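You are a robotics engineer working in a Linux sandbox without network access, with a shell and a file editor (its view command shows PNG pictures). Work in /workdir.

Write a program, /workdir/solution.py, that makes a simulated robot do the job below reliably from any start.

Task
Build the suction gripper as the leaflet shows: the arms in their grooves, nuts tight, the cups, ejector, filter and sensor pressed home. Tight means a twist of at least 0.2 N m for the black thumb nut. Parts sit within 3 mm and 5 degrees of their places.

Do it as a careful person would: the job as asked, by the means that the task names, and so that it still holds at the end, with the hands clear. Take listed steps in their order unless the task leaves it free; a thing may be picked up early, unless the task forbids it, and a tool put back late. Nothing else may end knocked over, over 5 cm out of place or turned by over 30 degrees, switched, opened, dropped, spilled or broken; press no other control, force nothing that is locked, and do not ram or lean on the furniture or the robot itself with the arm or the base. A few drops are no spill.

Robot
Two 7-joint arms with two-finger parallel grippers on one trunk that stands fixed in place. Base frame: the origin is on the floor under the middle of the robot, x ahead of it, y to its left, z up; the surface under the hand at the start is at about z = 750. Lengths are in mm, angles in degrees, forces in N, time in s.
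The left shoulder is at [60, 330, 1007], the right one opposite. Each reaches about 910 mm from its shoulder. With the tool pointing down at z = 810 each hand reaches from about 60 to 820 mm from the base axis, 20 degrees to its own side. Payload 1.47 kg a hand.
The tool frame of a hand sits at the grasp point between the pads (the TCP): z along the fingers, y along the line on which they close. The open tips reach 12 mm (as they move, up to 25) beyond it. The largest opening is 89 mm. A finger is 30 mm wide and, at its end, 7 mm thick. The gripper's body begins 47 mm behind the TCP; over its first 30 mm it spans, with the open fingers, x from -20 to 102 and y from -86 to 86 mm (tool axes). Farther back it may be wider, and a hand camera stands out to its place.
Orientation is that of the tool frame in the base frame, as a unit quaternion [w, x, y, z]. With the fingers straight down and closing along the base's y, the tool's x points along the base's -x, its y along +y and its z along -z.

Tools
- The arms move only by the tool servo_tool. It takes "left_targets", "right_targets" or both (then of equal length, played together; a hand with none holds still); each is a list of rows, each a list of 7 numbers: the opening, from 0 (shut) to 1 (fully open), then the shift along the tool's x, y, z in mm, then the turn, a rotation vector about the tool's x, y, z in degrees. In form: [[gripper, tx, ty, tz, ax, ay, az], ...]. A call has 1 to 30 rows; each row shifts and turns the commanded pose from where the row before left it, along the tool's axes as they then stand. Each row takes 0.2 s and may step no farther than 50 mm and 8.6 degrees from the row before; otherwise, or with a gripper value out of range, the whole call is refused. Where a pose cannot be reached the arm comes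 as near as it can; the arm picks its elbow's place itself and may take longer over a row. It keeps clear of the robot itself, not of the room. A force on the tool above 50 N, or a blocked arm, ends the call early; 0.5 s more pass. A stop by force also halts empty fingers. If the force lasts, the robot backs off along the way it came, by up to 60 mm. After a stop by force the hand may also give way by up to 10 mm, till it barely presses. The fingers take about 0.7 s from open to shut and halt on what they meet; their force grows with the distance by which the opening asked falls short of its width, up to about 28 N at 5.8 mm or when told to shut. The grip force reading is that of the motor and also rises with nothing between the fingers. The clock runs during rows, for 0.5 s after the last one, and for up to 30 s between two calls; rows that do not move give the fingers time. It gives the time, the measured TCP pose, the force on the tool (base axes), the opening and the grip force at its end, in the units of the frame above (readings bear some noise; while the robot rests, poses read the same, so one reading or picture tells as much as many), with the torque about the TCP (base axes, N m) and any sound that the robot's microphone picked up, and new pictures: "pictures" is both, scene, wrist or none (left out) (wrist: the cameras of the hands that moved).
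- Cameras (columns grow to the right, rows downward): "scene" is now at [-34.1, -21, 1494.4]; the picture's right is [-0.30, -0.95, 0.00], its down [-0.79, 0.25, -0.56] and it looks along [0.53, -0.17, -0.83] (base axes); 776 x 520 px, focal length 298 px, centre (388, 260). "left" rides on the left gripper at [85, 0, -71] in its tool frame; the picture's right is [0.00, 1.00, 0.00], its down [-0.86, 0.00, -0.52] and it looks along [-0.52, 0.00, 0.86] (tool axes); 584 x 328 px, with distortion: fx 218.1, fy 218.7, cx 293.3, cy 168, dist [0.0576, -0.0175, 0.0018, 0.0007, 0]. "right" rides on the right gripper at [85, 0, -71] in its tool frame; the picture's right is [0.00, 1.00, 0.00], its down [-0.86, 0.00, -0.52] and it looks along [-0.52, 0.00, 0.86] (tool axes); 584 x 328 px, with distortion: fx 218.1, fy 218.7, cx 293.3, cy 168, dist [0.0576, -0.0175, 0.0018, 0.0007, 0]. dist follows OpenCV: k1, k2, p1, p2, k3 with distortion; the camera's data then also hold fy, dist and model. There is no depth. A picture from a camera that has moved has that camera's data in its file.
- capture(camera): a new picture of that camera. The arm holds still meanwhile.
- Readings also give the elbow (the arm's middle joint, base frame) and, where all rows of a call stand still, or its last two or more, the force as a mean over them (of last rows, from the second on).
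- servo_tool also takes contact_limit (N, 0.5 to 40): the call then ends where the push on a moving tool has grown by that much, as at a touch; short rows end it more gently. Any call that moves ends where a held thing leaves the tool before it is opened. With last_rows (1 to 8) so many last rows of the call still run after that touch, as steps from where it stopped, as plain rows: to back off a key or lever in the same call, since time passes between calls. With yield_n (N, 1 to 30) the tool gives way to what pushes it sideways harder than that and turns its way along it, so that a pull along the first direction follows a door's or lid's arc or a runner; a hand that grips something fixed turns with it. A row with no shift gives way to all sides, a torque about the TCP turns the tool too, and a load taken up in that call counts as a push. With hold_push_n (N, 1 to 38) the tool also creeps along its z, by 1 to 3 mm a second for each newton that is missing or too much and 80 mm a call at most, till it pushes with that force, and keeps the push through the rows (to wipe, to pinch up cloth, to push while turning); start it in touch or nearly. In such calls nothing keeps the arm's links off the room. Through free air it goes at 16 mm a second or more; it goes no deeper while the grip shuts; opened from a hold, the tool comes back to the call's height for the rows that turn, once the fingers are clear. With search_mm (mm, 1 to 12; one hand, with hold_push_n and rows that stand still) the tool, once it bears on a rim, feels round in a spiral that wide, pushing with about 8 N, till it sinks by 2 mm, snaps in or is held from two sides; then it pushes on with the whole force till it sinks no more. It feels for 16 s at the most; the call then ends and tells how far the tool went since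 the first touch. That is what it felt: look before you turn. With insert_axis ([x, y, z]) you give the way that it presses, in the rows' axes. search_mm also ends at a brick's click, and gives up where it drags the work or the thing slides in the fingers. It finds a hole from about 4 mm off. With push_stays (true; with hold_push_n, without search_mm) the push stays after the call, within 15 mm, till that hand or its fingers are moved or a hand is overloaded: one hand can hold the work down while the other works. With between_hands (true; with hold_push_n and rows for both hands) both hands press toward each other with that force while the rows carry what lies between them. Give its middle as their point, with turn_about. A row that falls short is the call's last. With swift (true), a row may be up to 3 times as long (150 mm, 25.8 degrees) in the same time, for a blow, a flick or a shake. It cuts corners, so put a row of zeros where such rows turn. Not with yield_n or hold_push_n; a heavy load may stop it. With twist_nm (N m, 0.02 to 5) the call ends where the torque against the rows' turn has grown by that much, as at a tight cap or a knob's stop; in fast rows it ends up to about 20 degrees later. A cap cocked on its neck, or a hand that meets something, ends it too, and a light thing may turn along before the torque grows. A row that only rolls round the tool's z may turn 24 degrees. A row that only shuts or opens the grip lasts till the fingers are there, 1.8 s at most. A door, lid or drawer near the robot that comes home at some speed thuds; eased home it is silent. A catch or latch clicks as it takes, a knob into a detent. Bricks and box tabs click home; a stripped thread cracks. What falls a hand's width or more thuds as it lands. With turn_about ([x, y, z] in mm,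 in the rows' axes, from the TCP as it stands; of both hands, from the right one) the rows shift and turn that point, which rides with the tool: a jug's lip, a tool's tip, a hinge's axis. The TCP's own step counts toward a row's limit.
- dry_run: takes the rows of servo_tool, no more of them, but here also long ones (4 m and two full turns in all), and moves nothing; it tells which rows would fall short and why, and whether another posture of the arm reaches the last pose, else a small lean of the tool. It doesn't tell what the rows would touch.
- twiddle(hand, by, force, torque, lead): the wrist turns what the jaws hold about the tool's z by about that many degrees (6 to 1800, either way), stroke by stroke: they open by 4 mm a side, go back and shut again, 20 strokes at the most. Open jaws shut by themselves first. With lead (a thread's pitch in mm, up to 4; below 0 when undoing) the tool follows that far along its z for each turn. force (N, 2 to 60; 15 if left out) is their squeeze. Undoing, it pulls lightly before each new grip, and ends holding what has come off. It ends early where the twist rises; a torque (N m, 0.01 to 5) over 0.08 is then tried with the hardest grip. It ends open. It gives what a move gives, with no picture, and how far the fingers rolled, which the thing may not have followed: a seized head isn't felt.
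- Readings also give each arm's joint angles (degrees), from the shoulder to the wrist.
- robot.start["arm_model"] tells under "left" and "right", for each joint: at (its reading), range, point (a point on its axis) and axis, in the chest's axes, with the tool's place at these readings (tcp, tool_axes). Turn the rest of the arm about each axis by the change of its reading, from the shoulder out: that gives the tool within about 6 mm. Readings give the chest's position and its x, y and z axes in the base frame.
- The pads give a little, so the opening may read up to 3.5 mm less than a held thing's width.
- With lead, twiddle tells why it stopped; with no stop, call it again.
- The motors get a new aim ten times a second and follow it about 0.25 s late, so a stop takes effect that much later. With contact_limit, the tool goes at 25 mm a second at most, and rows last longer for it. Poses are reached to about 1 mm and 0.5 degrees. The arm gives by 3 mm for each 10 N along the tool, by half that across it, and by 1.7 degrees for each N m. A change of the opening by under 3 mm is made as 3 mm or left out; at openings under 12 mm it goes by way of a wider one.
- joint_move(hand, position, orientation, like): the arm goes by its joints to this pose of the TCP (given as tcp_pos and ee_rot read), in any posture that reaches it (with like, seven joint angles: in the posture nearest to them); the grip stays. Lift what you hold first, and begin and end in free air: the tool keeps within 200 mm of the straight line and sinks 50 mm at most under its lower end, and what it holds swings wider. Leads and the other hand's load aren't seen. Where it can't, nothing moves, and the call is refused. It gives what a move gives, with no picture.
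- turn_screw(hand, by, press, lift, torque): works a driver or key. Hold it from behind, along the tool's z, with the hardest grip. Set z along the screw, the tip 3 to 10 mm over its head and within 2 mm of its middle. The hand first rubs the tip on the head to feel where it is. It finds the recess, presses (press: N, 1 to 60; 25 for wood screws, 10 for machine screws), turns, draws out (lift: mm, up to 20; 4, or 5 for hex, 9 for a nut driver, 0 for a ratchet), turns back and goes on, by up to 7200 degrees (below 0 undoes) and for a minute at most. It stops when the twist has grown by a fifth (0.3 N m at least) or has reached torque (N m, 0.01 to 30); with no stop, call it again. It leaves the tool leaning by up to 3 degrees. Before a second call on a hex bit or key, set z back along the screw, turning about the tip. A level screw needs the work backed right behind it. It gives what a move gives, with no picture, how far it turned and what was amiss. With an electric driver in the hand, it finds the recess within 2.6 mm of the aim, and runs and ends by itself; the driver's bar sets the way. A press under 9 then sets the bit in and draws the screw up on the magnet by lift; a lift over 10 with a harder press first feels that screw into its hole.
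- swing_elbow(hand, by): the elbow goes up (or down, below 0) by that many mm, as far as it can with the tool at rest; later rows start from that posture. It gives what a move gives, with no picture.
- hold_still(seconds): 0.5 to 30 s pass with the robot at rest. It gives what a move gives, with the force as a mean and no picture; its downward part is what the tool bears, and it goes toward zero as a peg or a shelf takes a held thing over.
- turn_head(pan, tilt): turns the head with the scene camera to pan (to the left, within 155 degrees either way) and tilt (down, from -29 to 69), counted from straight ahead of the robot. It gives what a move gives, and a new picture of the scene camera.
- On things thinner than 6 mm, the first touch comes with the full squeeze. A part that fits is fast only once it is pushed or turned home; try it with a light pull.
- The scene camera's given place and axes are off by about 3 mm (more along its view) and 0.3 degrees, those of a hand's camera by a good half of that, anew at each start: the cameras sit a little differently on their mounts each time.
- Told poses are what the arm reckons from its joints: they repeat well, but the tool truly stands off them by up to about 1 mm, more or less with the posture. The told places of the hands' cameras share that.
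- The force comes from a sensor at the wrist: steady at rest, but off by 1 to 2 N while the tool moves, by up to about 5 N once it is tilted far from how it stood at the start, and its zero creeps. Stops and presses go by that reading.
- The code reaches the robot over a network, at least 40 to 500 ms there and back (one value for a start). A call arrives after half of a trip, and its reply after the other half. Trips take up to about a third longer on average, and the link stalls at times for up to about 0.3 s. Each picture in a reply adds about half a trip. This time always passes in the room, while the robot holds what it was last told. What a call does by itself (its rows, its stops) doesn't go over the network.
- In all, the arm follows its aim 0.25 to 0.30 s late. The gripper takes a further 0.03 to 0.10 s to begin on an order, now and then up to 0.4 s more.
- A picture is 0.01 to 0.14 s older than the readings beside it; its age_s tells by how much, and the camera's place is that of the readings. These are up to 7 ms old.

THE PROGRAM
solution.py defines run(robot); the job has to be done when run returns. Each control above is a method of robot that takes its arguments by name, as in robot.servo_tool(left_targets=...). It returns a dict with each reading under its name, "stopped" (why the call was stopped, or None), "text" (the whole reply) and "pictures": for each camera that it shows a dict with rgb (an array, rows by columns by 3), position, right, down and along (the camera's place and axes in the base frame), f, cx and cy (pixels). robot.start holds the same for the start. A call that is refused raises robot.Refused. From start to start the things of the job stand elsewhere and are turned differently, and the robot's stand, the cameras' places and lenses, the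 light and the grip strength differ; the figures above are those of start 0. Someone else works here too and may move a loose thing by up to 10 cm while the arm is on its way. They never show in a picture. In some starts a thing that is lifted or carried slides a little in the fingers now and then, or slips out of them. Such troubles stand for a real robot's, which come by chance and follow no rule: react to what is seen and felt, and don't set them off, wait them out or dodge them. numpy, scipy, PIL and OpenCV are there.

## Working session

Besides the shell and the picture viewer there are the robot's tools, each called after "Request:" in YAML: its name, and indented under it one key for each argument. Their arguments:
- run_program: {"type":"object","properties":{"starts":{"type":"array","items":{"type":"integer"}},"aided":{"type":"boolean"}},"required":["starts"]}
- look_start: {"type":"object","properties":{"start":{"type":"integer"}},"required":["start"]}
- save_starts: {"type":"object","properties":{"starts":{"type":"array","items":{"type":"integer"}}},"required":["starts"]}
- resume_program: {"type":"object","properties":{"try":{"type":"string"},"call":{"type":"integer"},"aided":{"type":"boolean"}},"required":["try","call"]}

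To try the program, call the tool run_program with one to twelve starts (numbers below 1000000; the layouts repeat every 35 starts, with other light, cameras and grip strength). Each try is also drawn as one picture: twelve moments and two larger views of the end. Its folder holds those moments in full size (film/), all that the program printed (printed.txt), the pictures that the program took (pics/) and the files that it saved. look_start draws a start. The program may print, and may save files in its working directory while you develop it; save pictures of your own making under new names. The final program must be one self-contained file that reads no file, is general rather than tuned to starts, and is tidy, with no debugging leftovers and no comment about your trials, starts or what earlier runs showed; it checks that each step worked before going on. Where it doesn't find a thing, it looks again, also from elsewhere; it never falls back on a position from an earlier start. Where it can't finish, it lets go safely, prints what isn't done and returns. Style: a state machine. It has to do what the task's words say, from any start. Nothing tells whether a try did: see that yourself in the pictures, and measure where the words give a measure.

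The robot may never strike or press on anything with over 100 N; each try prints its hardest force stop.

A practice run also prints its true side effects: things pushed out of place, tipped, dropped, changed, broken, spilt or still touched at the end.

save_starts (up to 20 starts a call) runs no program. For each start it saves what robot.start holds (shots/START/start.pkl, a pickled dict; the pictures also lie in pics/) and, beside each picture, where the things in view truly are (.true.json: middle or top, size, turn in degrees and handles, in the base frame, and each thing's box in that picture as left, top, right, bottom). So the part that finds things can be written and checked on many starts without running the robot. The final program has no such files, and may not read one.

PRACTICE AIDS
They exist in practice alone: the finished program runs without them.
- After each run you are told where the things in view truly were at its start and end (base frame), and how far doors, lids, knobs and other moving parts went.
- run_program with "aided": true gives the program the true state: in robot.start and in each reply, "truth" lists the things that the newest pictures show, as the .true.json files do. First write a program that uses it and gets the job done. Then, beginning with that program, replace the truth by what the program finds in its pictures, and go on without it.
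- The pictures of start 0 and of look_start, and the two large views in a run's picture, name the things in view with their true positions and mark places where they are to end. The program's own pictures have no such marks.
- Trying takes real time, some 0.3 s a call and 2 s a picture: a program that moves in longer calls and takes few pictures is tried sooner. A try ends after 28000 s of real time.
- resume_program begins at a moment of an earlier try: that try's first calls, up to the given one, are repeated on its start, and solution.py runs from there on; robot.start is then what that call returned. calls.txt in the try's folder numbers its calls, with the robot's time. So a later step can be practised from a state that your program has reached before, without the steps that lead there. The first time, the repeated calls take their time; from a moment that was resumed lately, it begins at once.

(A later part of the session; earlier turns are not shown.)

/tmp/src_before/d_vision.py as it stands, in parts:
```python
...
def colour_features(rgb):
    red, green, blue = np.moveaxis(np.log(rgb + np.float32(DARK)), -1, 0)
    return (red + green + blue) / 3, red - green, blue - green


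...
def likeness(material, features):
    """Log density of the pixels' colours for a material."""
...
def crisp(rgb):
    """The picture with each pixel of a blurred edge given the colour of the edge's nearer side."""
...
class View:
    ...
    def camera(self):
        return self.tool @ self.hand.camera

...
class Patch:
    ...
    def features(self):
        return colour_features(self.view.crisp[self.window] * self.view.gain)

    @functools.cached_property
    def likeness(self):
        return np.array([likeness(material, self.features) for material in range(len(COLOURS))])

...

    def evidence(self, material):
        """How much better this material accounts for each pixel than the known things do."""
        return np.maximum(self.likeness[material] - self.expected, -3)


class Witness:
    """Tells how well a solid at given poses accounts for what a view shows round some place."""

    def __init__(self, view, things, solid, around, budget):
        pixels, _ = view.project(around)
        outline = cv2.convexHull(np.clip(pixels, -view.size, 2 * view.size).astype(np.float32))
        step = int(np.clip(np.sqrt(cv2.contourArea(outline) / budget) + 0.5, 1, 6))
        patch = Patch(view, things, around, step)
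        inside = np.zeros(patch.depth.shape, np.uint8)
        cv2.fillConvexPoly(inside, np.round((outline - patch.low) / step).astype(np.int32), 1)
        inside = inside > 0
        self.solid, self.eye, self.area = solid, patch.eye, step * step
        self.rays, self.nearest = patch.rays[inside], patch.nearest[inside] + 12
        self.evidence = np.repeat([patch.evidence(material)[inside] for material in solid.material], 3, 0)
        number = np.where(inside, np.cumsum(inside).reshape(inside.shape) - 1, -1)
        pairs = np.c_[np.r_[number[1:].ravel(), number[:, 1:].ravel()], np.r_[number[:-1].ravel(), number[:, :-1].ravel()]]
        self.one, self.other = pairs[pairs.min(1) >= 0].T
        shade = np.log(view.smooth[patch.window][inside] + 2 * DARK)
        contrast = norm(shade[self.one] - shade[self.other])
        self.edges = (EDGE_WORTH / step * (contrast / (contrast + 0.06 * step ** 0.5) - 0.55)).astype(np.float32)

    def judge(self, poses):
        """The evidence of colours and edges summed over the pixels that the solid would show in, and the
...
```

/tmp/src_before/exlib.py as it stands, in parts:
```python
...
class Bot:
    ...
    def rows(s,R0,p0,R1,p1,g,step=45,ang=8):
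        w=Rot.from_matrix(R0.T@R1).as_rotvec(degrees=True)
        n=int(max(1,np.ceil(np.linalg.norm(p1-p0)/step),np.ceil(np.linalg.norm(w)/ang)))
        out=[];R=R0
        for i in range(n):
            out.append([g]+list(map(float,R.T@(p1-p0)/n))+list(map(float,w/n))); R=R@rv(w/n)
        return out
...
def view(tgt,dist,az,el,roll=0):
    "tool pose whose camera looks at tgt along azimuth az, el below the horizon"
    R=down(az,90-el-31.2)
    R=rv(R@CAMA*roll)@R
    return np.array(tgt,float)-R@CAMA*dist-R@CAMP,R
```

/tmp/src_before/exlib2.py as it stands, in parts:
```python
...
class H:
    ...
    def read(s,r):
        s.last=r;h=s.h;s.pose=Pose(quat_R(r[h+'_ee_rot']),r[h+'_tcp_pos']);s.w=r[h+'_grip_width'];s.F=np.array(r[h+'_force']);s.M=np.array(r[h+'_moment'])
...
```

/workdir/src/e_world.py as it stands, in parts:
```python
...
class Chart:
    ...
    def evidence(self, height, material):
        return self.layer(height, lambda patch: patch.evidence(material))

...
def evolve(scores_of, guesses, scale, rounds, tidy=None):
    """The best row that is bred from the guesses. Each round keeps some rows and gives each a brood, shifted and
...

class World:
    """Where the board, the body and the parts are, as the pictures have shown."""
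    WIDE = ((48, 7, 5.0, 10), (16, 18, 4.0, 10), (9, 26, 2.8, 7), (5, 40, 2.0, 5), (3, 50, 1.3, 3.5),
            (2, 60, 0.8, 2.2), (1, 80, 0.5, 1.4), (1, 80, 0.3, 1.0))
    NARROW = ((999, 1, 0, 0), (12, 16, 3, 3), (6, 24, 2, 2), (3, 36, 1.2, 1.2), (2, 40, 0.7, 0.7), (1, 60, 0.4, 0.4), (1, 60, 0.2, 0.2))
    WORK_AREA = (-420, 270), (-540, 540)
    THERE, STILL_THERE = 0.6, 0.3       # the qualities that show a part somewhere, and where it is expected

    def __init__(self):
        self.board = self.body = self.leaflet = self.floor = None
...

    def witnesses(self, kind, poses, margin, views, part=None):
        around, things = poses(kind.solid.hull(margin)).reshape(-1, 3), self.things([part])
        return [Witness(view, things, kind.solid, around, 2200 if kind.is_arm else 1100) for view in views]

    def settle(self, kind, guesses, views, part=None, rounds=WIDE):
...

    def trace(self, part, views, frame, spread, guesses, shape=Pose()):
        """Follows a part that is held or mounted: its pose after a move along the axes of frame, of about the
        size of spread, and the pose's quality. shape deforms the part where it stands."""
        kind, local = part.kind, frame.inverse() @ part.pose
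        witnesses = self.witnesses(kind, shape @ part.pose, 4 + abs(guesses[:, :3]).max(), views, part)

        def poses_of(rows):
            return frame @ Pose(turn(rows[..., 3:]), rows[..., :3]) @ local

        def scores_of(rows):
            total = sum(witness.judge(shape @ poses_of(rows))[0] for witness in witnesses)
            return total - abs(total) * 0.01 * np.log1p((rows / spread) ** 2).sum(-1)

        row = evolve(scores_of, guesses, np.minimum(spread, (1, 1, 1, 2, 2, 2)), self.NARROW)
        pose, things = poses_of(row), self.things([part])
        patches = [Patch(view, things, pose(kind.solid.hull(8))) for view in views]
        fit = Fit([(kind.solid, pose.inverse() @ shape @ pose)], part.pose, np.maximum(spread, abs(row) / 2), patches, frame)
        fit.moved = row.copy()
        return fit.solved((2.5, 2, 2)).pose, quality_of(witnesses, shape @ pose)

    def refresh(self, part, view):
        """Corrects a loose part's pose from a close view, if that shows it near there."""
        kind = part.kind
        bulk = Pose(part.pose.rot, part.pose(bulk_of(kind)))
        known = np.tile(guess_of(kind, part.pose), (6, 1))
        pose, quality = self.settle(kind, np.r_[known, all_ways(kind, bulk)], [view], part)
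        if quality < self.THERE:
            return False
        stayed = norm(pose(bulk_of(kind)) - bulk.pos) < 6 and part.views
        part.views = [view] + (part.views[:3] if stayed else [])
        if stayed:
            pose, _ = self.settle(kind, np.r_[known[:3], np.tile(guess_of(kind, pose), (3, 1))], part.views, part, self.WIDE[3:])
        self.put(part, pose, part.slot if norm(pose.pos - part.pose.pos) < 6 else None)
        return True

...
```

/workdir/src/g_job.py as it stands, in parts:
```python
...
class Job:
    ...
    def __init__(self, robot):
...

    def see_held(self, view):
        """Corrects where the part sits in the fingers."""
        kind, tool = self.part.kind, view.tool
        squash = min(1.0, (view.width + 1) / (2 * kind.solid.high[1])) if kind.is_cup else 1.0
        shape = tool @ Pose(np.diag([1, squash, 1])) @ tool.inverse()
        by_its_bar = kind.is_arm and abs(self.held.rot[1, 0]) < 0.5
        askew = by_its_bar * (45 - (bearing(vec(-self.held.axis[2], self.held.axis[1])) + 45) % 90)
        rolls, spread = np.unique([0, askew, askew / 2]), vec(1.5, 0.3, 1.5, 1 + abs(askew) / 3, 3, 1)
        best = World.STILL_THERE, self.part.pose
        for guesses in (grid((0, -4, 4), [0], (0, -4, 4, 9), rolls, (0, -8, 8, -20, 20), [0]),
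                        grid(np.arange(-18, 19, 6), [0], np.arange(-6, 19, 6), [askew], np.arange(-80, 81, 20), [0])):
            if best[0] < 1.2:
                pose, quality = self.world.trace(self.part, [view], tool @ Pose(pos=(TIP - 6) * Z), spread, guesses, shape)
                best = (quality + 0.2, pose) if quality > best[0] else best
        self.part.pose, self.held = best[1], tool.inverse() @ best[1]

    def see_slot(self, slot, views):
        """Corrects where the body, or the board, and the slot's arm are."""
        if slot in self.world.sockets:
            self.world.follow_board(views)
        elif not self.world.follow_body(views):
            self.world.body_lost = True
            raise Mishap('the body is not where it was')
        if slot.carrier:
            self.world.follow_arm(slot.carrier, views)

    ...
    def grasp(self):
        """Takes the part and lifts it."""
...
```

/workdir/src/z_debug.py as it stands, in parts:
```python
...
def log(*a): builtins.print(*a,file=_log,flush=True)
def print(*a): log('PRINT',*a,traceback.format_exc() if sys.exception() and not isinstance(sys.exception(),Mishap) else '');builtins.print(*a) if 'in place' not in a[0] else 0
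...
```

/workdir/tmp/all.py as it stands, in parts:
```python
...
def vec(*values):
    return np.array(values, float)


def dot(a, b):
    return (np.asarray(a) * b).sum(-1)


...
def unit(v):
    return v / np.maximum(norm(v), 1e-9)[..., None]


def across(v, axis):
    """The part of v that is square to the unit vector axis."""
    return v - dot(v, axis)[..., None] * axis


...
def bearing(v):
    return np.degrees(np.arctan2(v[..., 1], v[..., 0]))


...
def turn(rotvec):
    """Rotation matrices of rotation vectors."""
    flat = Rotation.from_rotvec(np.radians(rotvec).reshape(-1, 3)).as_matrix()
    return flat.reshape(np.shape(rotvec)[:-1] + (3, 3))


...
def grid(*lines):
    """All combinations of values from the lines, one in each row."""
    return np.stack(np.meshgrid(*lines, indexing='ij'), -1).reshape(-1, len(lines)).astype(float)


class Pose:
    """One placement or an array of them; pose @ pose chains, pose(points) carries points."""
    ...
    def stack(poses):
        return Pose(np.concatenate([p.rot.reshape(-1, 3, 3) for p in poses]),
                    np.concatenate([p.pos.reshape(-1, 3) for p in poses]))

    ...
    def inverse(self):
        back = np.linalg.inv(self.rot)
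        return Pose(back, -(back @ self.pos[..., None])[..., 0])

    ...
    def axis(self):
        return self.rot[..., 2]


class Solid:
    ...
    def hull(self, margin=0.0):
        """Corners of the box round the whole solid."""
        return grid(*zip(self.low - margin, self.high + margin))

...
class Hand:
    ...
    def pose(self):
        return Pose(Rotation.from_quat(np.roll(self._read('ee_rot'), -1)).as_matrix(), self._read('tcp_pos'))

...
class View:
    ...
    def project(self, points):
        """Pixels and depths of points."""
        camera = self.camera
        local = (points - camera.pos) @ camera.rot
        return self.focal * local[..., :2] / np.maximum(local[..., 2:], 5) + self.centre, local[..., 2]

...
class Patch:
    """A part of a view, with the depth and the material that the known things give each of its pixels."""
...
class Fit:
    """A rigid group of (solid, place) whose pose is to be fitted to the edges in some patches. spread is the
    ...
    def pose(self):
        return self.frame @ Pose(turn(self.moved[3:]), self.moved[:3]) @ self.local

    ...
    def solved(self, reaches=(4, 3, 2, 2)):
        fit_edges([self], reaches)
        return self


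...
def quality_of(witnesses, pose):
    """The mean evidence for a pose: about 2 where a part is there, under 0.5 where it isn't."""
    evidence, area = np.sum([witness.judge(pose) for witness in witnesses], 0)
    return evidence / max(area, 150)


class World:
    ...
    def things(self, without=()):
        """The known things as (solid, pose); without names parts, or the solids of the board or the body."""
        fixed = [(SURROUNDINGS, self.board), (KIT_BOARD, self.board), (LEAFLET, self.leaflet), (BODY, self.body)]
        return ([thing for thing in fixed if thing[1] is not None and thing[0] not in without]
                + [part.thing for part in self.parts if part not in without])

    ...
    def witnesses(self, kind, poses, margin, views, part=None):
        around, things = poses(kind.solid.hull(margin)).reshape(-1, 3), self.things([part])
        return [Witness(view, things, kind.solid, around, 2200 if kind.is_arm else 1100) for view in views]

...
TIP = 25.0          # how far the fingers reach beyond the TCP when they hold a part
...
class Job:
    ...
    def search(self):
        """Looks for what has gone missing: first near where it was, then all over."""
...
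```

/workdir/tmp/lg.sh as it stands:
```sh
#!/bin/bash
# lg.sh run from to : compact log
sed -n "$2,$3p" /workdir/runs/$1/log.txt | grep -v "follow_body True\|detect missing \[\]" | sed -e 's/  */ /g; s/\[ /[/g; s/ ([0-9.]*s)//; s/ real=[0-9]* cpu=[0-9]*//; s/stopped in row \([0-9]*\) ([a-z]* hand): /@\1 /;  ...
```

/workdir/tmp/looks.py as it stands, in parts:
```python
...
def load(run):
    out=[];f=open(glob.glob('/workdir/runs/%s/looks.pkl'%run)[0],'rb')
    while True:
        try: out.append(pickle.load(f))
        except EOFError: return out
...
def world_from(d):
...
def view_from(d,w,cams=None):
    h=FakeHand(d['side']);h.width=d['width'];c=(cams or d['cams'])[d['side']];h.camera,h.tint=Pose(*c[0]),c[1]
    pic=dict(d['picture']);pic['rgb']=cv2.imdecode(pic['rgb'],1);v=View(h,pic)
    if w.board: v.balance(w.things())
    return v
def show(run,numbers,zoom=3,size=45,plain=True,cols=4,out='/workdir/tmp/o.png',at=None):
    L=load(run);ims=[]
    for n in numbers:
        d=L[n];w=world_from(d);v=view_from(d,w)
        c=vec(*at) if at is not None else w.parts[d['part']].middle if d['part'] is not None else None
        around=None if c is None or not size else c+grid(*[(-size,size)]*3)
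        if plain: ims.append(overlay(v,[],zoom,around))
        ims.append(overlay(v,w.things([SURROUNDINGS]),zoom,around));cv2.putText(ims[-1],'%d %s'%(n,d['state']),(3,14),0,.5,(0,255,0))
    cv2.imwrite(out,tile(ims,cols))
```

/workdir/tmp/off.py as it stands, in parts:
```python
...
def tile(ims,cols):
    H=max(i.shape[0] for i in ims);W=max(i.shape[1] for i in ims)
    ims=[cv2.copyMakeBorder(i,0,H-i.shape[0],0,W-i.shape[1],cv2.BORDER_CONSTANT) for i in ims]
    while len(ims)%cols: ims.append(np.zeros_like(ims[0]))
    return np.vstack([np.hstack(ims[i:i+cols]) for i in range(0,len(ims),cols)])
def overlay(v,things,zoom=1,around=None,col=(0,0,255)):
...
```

```bash
cd /workdir; cat tmp/t3.py; cat tmp/build.py; cat src/colours.txt; tmp/lg.sh 014_start13 1105 1135 170
```

```text
# error of held estimates along the camera's ray, by kind and start
exec(open('/workdir/tmp/off.py').read());exec(open('/workdir/tmp/looks.py').read())
rows=collections.defaultdict(list)
for run in sorted(glob.glob('runs/014_*')):
    run=run[5:];prev=None
    for n,d in enumerate(load(run)):
        if d['held'] is None or d['part'] is None: prev=None;continue
        k,p,_=d['parts'][d['part']];k=KINDS[k];pose=Pose(*p);m=pose(k.solid.middle)
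        T=[t for t in d['truth'] if KIND_OF.get(t['name']) is k and 'centre' in t]
        if not T: continue
        t=min(T,key=lambda t:norm(m-t['centre']));e=m-t['centre']
        if norm(e)>7 or k.is_arm and t['tilt']>10: continue
        ray=unit(m-np.array(d['picture']['position']));prev=0 if prev is None else prev+1
        rows[k.name,run[9:],d['side'][0]].append((prev,dot(e,ray),norm(across(e,ray))))
for k in KINDS:
    s=''
    for key,v in rows.items():
        if key[0]==k.name:
            v=np.array(v);a=v[v[:,0]==0];b=v[v[:,0]>=3]
            s+=' %s%s:%.1f/%.1f'%(key[1],key[2],a[:,1].mean() if len(a) else 99,b[:,1].mean() if len(b) else 99)
    al=np.vstack([v for key,v in rows.items() if key[0]==k.name]);a=al[al[:,0]==0];b=al[al[:,0]>=3]
    print(k.name,'prior %.2f+-%.2f (across %.2f) late %.2f+-%.2f (across %.2f)'%(a[:,1].mean(),a[:,1].std(),np.median(a[:,2]),b[:,1].mean(),b[:,1].std(),np.median(b[:,2])));print('   ',s.replace('99.0','-'))
import sys,os,pickle
import numpy as np
def source(pieces):
    s=''.join(open(f'/workdir/src/{f}.py').read() for f in pieces)
    return s.replace('#COLOURS\n',open('/workdir/src/colours.txt').read())
ALL=[f[:-3] for f in sorted(os.listdir('/workdir/src')) if f[1]=='_' and f.endswith('.py') and f[0]<'z']
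if __name__=='__main__':
    open('/workdir/solution.py','w').write(source(ALL+sys.argv[1:]).rstrip()+'\n')
    50, 490, 0, 0, 80, 15, 15, 0, 0, 50, 490, 0, 0, 80, 15, 15, 0, 0,  # other
    88, 501, -24, 18, 13, 4, 2, 16, -11, 12, 458, -23, 19, 33, 4, 3, -1, 2,  # table
    88, 525, 4, -11, 12, 1, 1, 0, 0, 12, 477, 4, -11, 33, 2, 2, 1, -1,  # board
    81, 531, 0, -1, 29, 2, 2, 6, -2, 17, 498, 1, -8, 15, 2, 2, 0, 4,  # silver
    67, 508, -1, -1, 29, 2, 2, 7, -3, 27, 486, 2, -10, 18, 3, 5, 0, 5,  # steel
    74, 480, 14, -52, 33, 3, 11, -8, 29, 23, 443, 1, -39, 15, 7, 11, 42, -36,  # brass
    67, 439, -3, 3, 33, 2, 3, 5, -6, 31, 378, 0, -4, 24, 3, 4, 3, -4,  # black
    63, 462, -6, 7, 19, 2, 2, 6, -6, 36, 407, -6, 4, 26, 3, 4, 7, -9,  # plate
    33, 490, -26, 23, 26, 6, 4, 4, -4, 66, 467, -39, 30, 26, 4, 2, -5, 0,  # block
    64, 480, -47, 54, 14, 4, 2, 33, -26, 34, 436, -39, 53, 28, 6, 4, 13, -8,  # blue
    81, 494, 55, -76, 12, 4, 6, -43, 96, 17, 431, 62, -74, 23, 4, 11, -2, -7,  # orange
    76, 480, 86, -6, 17, 6, 2, -57, 5, 21, 439, 84, -9, 20, 16, 4, 23, 4,  # red
    71, 474, -69, -43, 19, 7, 4, 43, 18, 28, 432, -62, -36, 30, 16, 9, 43, 14,  # green
    65, 551, 2, -3, 10, 2, 2, -8, 5, 35, 517, 0, -4, 20, 2, 4, 0, 0,  # white
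    54, 520, 10, -77, 12, 3, 13, -18, 146, 46, 490, 10, -72, 21, 2, 12, -4, 23,  # yellow
    68, 402, -1, 0, 17, 2, 3, 2, -3, 31, 358, -5, 4, 38, 4, 4, -7, 7,  # finger
    81, 543, 2, -5, 13, 2, 1, 4, 0, 15, 458, -2, 0, 30, 4, 5, 7, -9,  # paper
    80, 538, 0, 0, 25, 2, 2, 4, -2, 20, 445, -1, 0, 40, 3, 4, 0, 0,  # cloth
    70, 350, 0, 0, 30, 4, 5, 0, 0, 30, 380, 10, -30, 40, 10, 25, 0, 0,  # hole
    51, 474, -3, 2, 12, 2, 2, 1, -1, 48, 422, -1, -2, 27, 2, 3, 1, 0,  # grey
 trace filter q1.7 est [566.9 -390.2 784.8] tilt 6.9 yaw 13.6 | true err [-12.1 -4.2 -16.2] tilt 80 yaw 54.0
 #617 r n5 d[-20.7 -4.8 10.2] T2.4 p [538.5 -395. 834.1] F [-1.6 0.7 -3.1] w 21.6 
 line_up off 16.19
 #618 look 143
 trace filter q1.6 est [550.8 -393.1 803.7] tilt 22.4 yaw 12.8 | true err [-10.2 -3.1 -8.3] tilt 87 yaw 84.0
 #619 r n4 d[-12.8 -3.8 -13.9] T2.2 p [527.2 -398.5 818.1] F [-2.7 0.8 -4.2] w 21.6 
 line_up off 13.03
 #620 r n10 d[0. 0. -13.8] T2.8 p [527.4 -398.8 804.2] F [-2.6 0.8 -4.5] w 21.6 
 #621 r n1 d[0. 0. 0.] T1.3 p [527.5 -398.8 803.2] F [-2.3 1. -4.2] w 44.5 
 #622 r n5 d[-0.1 0.3 15. ] T1.8 p [527.6 -398.1 818.7] F [-2.7 0.9 -4.2] w 44.5 
 #623 r n8 d[-0.2 0.9 40. ] T2.5 p [527.5 -397.6 858.5] F [-2.4 1. -3.9] w 44.5 
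CHOOSE t=1597 call=623
 pick filter [550.3 -394. 782.2] -> filter stages 1: right c6.7 lean 0 alpha 0 roll -0 open 44 at [550.3 -394. 802.7]
APPROACH t=1597 call=623
PRINT the right hand has no free way to its aim. 
RECOVER t=1597 call=623
 #624 r n6 d[-0.1 0.4 15. ] T3.0 p [527.1 -397.5 873.9] F [-2.7 1.5 -4.4] w 44.5 
 #625 r n9 d[-0.2 1. 40. ] T2.7 p [527.1 -396.4 914.3] F [-2.5 0.9 -4.3] w 44.5 
CHOOSE t=1603 call=625
 pick filter [550.3 -394. 782.2] -> filter stages 1: right c7.1 lean 0 alpha 0 roll -0 open 44 at [550.3 -394. 802.7]
APPROACH t=1603 call=625
PRINT the right hand has no free way to its aim. 
RECOVER t=1603 call=625
 #626 r n6 d[-0.1 0.4 15. ] T3.2 p [526.7 -396.4 929.7] F [-2.4 1.2 -4.2] w 44.5 
 #627 r n9 d[-0.2 1. 40. ] T2.7 p [526.7 -395. 970.2] F [-2.6 0.9 -4.1] w 44.5 
CHOOSE t=1608 call=627
 pick filter [550.3 -394. 782.2] -> filter stages 1: right c7.6 lean 0 alpha 0 roll 0 open 44 at [550.3 -394. 802.7]
APPROACH t=1608 call=627
PRINT the right hand has no free way to its aim. 
RECOVER t=1608 call=627
 #628 r n5 d[-0.1 0.4 15. ] T2.9 p [526.7 -394.7 984.7] F [-2.4 0.9 -4.7] w 44.5 
```

```bash
cd /workdir; grep -n "refused\|no way to\|not where" runs/014_start35/log.txt | head -8 | cut -c1-80; N=$(grep -n "refused" runs/014_start35/log.txt | head -1 | cut -d: -f1); tmp/lg.sh 014_start35 $((N-16)) $((N+44)) 150 | grep -v "look [0-9]"
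```

```text
217:PRINT joint_move was refused: it found no way there; nothing moved. 
225:PRINT joint_move was refused: it found no way there; nothing moved. 
235:PRINT The long arm is not where it was. 
283:PRINT The long arm is not where it was. 
302:PRINT The long arm is not where it was. 
374:PRINT There is no way to take the long arm where it lies. 
403:PRINT There is no way to take the long arm where it lies. 
433:PRINT There is no way to take the long arm where it lies. 
 #129 joint r T2.0 p [606. -40.8 1021.6] F [2.3 -1.3 -2.3] w 42.4 
 #130 joint r T1.2 p [606.2 -39.9 892. ] F [2.5 -1. -2.7] w 42.4 
 #131 r n1 d[0. 0. 0.] T1.3 p [606.2 -40.3 891.6] F [2.7 -1. -2.4] w 88.4 
 trace long arm q1.2 est [642.4 -58.2 848. ] tilt 0.3 yaw 0.1 | true err [1.4 -0.2 1. ] tilt 0 yaw -90.0
 follow_part left arm [0.7 0. 0. ] 0.4
PRINT The left arm is in place. 
CHOOSE t=248 call=132
 pick long arm [320. -300. 760.6] -> right arm stages 3: left c43.7 lean 45 alpha 45 roll -0 open 42 at [297.9 -222. 781.8]
APPROACH t=248 call=132
 #133 joint r T7.1 p [606.1 -41. 951.4] F [2. -1.4 -2.4] w 88.4 
 #134 joint r T2.5 p [299.7 -559.7 1079.7] F [0. 0.2 0. ] w 88.4 
 #135 joint l T2.3 p [400.1 219.4 1100.4] F [0.4 0.4 -0.4] w 41.6 
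 #137 joint l T2.9 p [457.6 32.4 993.5] F [0.7 0.1 -0.2] w 41.6 
 #139 joint l T1.6 p [412.5 -101.3 922.1] F [1.3 0.1 -0.3] w 41.6 
PRINT joint_move was refused: it found no way there; nothing moved. 
RECOVER t=265 call=140
 #141 l n6 d[0.5 -2.6 14.8] T2.1 p [412.5 -104.3 937.3] F [0.9 0. -0.2] w 41.6 
 #142 l n8 d[1.2 -6.9 39.4] T2.4 p [414.4 -111.3 976.8] F [0.8 0.1 -0.1] w 41.6 
CHOOSE t=269 call=142
 pick long arm [320. -300. 760.6] -> right arm stages 3: left c47.8 lean 45 alpha 45 roll -0 open 42 at [300.8 -222. 784.6]
APPROACH t=269 call=142
 #144 joint l T7.2 p [367.7 -173.2 911.3] F [0.9 -0.1 0. ] w 41.6 
PRINT joint_move was refused: it found no way there; nothing moved. 
RECOVER t=276 call=146
 #147 l n6 d[0.1 -1.3 14.9] T2.4 p [367.9 -174.5 926.9] F [1. -0.1 -0.1] w 41.6 
 #148 l n9 d[0.4 -3.6 39.8] T2.5 p [368.4 -178. 966.3] F [1. 0. -0.2] w 41.6 
CHOOSE t=281 call=148
 pick long arm [320. -300. 760.6] -> right arm stages 3: left c48.1 lean 15 alpha 75 roll 0 open 42 at [295.7 -222. 780.6]
APPROACH t=281 call=148
 #149 joint l T10.7 p [295.9 -221.8 835.4] F [0.6 0.1 -0.3] w 41.6 
 refresh long arm False est [320. -300. 760.6] tilt 90.0 yaw -90.0 | true err [0. 0. 0.6] tilt 90 yaw 0.0
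PRINT The long arm is not where it was. 
SEARCH t=292 call=150
 #151 joint l T4.6 p [400. 220.5 1100.3] F [0. 0.2 -0.2] w 41.6 
 #152 joint l T2.0 p [300.1 560.2 1079.8] F [0. 0.3 -0.4] w 41.6 
 #153 joint r T3.7 p [324. -249.9 931.1] F [-0.8 0.8 0. ] w 88.4 
 #155 joint r T6.9 p [335.6 -347.1 931.1] F [-1.3 1. 0.5] w 88.4 
 follow_body False [641.8 -170.3 758.5] yaw 0.02
CHOOSE t=309 call=156
 pick long arm [322.9 -300.5 760.4] -> right arm stages 3: left c59.2 lean 12 alpha 90 roll -12 open 42 at [333.3 -300.7 785.2]
APPROACH t=309 call=156
 #157 joint r T10.5 p [300.1 -560.2 1079.8] F [-0.1 0.3 -0.2] w 88.4 
 #158 joint l T2.3 p [399.8 219.8 1099.8] F [0.4 0.2 -0.3] w 41.6 
 #159 joint l T3.1 p [322.7 -300.5 839.1] F [0.3 0.1 -0.2] w 41.6 
 refresh long arm True est [322.8 -299.5 759.1] tilt 99.4 yaw 90.1 | true err [2.8 0.5 -0.9] tilt 90 yaw 0.0
 pick long arm [322.8 -299.5 759.1] -> right arm stages 3: left c56.0 lean 9 alpha 90 roll -9 open 42 at [333.9 -299.4 786.3]
GRASP t=325 call=160
 #161 l n1 d[3.4 1.4 1.6] T2.9 p [324.6 -299.7 840.8] F [0.5 0.2 -0.3] w 41.6 
 #162 l n9 d[7.4 0. -44.4] T2.5 p [332.5 -300. 796.7] F [0.2 0.3 -0.1] w 41.6 
 #163 l n7 d[1.6 0. -9.9] T2.1 p [333.5 -299.8 786.4] F [0.4 0.1 0. ] w 41.6 
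 #164 l n1 d[0. 0. 0.] T1.3 p [333.5 -300.2 786.9] F [-1.1 0.3 0.8] w 14.4 
 #165 l n6 d[-2.5 -0. 14.8] T2.0 p [331.4 -299.3 801.5] F [0.4 0.1 -1.8] w 14.4 
```

```bash
cd /workdir; cat > tmp/t5.py <<'E'
exec(open('/workdir/tmp/off.py').read());exec(open('/workdir/tmp/looks.py').read())
import re
ims=[]
for run in sorted(glob.glob('runs/014_*')):
    run=run[5:];L=None;last=None;seen=set()
    for line in open('runs/%s/log.txt'%run):
        m=re.search(r'look (\d+)',line)
        if m: last=int(m.group(1))
        if 'refresh' in line and ' False ' in line:
            L=L or load(run);d=L[last];w=world_from(d);v=view_from(d,w);part=w.parts[d['part']];key=tuple((part.middle/10).round())
            if key in seen: continue
            seen.add(key)
            P=Patch(v,w.things(),part.pose(part.kind.solid.hull(2)));own=(P.material==part.kind.colour)&(abs(P.depth-v.project(part.middle)[1])<40)
            q=quality_of(w.witnesses(part.kind,part.pose,2,[v],part),part.pose)
            fit=Fit([(part.kind.solid,Pose())],part.pose,(1,1,1,2,2,2),[Patch(v,w.things([part]),part.pose(part.kind.solid.hull(8)))]).solved()
            print(run[9:],last,part.kind.name,'q %.2f sup %.2f'%(q,fit.support),'rgb',np.median(v.rgb[P.window][own],0),'gain',v.gain,line[line.find('true err'):][:42].strip())
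            ims.append(cv2.resize(overlay(v,[part.thing],1,part.middle+grid(*[(-45,45)]*3)),(190,150)))
cv2.imwrite('tmp/o.png',tile(ims,6))
E
python tmp/t5.py 2>&1 | grep -v Warn
```

```text
16 30 long arm q -1.99 sup 0.68 rgb [250. 255. 255.] gain [0.99 0.8  0.69] true err [-0.4 -1.1  1.1] tilt 0 yaw -1.0
16 39 long arm q -2.47 sup 0.04 rgb [108. 138. 166.] gain [0.96 1.   1.02] true err [ 43.6 423.1  85.4] tilt 0 yaw -1
16 42 long arm q -2.00 sup 0.55 rgb [216. 255. 255.] gain [1.13 0.91 0.79] true err [-0.8 -4.   1.6] tilt 0 yaw -1.0
16 45 long arm q -1.34 sup 0.80 rgb [208. 255. 255.] gain [1.19 0.96 0.83] true err [ 0.  -1.8  1.1] tilt 0 yaw -1.0
16 60 long arm q -2.43 sup 0.04 rgb [132. 164. 194.] gain [0.83 0.86 0.88] true err [ 69.5 420.8  86.2] tilt 0 yaw -1
30 23 long arm q -2.80 sup 0.07 rgb [106. 131. 151.] gain [0.84 0.86 0.89] true err [-4.  24.  12.7] tilt 90 yaw 98.0
32 65 thumb nut q -3.40 sup 0.06 rgb [140. 140. 124.] gain [1.36 1.3  1.27] true err [-24.9  66.1   0.8] tilt 0 yaw 41
34 270 filter q -3.05 sup 0.13 rgb [112. 136. 160.] gain [1.13 1.06 0.98] true err [ 30.9 339.5 -25.8] tilt 58 yaw -
34 287 filter q -1.40 sup 0.05 rgb [207. 220. 234.] gain [1. 1. 1.] true err [ 39.7 426.3 -35.8] tilt 58 yaw -
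34 305 filter q -2.48 sup 0.00 rgb [190. 203. 217.] gain [1.04 0.98 0.91] true err [ 13.8 443.  -24.9] tilt 58 yaw -
35 38 long arm q -0.45 sup 0.63 rgb [ 72.  95. 127.] gain [1.14 1.06 0.97] true err [0.  0.  0.6] tilt 90 yaw 0.0 (0.
35 47 long arm q -0.81 sup 0.09 rgb [ 83.  90. 101.] gain [1.05 0.98 0.89] true err [-401.1  441.8  -23.3] tilt 0 yaw
35 101 long arm q -2.88 sup 0.03 rgb [126. 156. 192.] gain [0.86 0.84 0.79] true err [-113.9 -111.4   23.2] tilt 90 ya
36 57 thumb nut q -3.44 sup 0.06 rgb [ 75.  97. 118.] gain [1.21 1.15 1.12] true err [-124.1  280.1  -70.8] tilt 0 yaw
36 62 thumb nut q -3.35 sup 0.00 rgb [ 99. 138. 172.] gain [1.15 1.09 1.06] true err [-293.4  265.    39.9] tilt 0 yaw
36 67 thumb nut q -3.37 sup 0.00 rgb [114. 154. 188.] gain [0.92 0.89 0.88] true err [-242.4  396.5  -45.2] tilt 0 yaw
46 165 filter q 0.18 sup 0.57 rgb [207. 199. 193.] gain [0.93 0.89 0.87] true err [ 1.1 -4.4 -3.7] tilt 58 yaw -4.0
46 193 filter q -2.55 sup 0.00 rgb [218. 228. 233.] gain [1.01 0.97 0.95] true err [ 56.8 494.2 -35.4] tilt 58 yaw -
46 213 filter q -3.05 sup 0.18 rgb [199. 198. 180.] gain [0.98 0.94 0.93] true err [ 76.7 391.9 -27.8] tilt 58 yaw -
46 271 filter q -1.90 sup 0.00 rgb [232. 242. 247.] gain [0.97 0.93 0.91] true err [-91.1 419.7 -24.5] tilt 58 yaw -
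46 276 filter q -3.32 sup 0.02 rgb [111. 152. 189.] gain [0.92 0.89 0.87] true err [-144.8  489.7  -24.2] tilt 58 ya
46 281 filter q -3.38 sup 0.00 rgb [135. 183. 227.] gain [0.83 0.8  0.78] true err [-354.5  493.     0.5] tilt 58 ya
```

View /workdir/tmp/o.png

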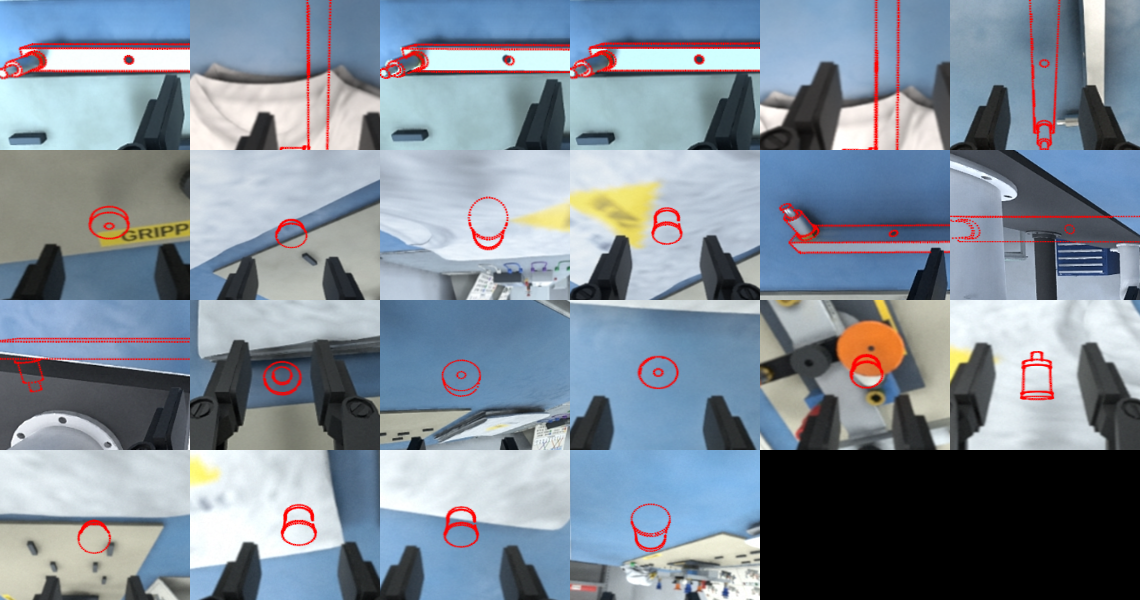

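```bash
cd /workdir; cp -r src src_014; python - <<'E'
import re
def sub(f,a,b,n=1):
    s=open(f).read();assert s.count(a)>=1,(f,a);open(f,'w').write(s.replace(a,b,n))
f='src/d_vision.py'
sub(f,'''        return colour_features(self.view.crisp[self.window] * self.view.gain)
''','''        raw = self.view.crisp[self.window]
        rgb = raw * self.view.gain
        glare = (raw > 248) & (rgb.min(-1, keepdims=True) > 160)
        return colour_features(np.where(glare, rgb.max(-1, keepdims=True), rgb))
''')
sub(f,'''    def evidence(self, material):
        """How much better this material accounts for each pixel than the known things do."""
        return np.maximum(self.likeness[material] - self.expected, -3)
''','''    def evidence(self, material, shades=()):
        """How much better this material, also in deep shades, accounts for each pixel than the known things do."""
        bright, *hues = self.features
        shaded = [likeness(material, (bright + shade, *hues)) - 1 for shade in shades]
        return np.maximum(np.max([self.likeness[material], *shaded], 0) - self.expected, -3)
''')
sub(f,'''    def __init__(self, view, things, solid, around, budget):''','''    def __init__(self, view, things, solid, around, budget, shades):''')
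sub(f,'''        self.evidence = np.repeat([patch.evidence(material)[inside] for material in solid.material], 3, 0)
''','''        evidence = {material: patch.evidence(material, shades)[inside] for material in set(solid.material)}
        self.evidence = np.repeat([evidence[material] for material in solid.material], 3, 0)
''')
f='src/e_world.py'
sub(f,'''    def witnesses(self, kind, poses, margin, views, part=None):
        around, things = poses(kind.solid.hull(margin)).reshape(-1, 3), self.things([part])
        return [Witness(view, things, kind.solid, around, 2200 if kind.is_arm else 1100) for view in views]
''','''    def witnesses(self, kind, poses, margin, views, part=None, shades=()):
        around, things = poses(kind.solid.hull(margin)).reshape(-1, 3), self.things([part])
        return [Witness(view, things, kind.solid, around, 2200 if kind.is_arm else 1100, shades) for view in views]
''')
s=open(f).read();a=s.index('    def trace(self, part');b=s.index('    def refresh(')
s=s[:a]+'''    def trace(self, part, views, frame, spread, guesses, shape=Pose()):
        """Follows a part that is held or mounted: its pose after a move along the axes of frame, of about the
        size of spread and not far beyond the guesses, and the pose's quality. shape deforms the part where it stands."""
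        kind, local = part.kind, frame.inverse() @ part.pose
        low, high = guesses.min(0) - 2 * spread, guesses.max(0) + 2 * spread

        def poses_of(rows):
            return frame @ Pose(turn(rows[..., 3:]), rows[..., :3]) @ local

        def scores_of(rows):
            total = sum(witness.judge(shape @ poses_of(rows))[0] for witness in witnesses)
            return total - PEN * area * np.log1p((rows / spread) ** 2).sum(-1)

        witnesses = self.witnesses(kind, shape @ poses_of(guesses), 5, views, part, SHADES)
        area = sum(witness.judge(shape @ part.pose)[1] for witness in witnesses)
        row = evolve(scores_of, guesses, np.minimum(spread, (1, 1, 1, 2, 2, 2)), self.NARROW,
                     lambda rows, _: np.clip(rows, low, high, out=rows))
        pose, things = poses_of(row), self.things([part])
        patches = [Patch(view, things, pose(kind.solid.hull(8))) for view in views]
        fit = Fit([(kind.solid, pose.inverse() @ shape @ pose)], part.pose, np.maximum(spread, abs(row) / 2), patches, frame)
        fit.moved = row.copy()
        global LAST;LAST=row,fit
        return fit.solved((2.5, 2, 2)).pose, quality_of(witnesses, shape @ pose)

'''+s[b:]
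s=s.replace("class World:\n","PEN,SHADES=0.05,(0.5,1)\nclass World:\n")
open(f,'w').write(s)
f='src/g_job.py'
s=open(f).read();a=s.index('    def see_held(');b=s.index('    def see_slot(')
s=s[:a]+'''    def see_held(self, view):
        """Looks how the part has shifted and turned in the fingers since the grasp. The camera can't tell a shift
        along its line of sight, so what it sees is put down mostly to the part's weight."""
        kind, tool = self.part.kind, view.tool
        self.part.pose, jaw_line = tool @ self.grasped, tool.rot[:, 1]
        squash = min(1.0, (view.width + 1) / (2 * kind.solid.high[1])) if kind.is_cup else 1.0
        shape = tool @ Pose(np.diag([1, squash, 1])) @ tool.inverse()
        plain, down = unit(np.cross(jaw_line, self.part.middle - view.camera.pos)), across(-Z, jaw_line)
        slide = unit(plain + GRAV * dot(plain, down) * down)
        frame = Pose(np.stack([slide, jaw_line, np.cross(slide, jaw_line)], 1), tool((TIP - 6) * Z))
        by_its_bar = kind.is_arm and abs(self.grasped.rot[1, 0]) < 0.5
        askew = by_its_bar * (45 - (bearing(vec(-self.grasped.axis[2], self.grasped.axis[1])) + 45) % 90)
        frame_roll = ...
'''+s[b:]
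open('/workdir/tmp/unused.txt','w').write(s)
E
sed -n 1,3p src/g_job.py
```

```text
# ---------------------------------------------------------------- the job
```

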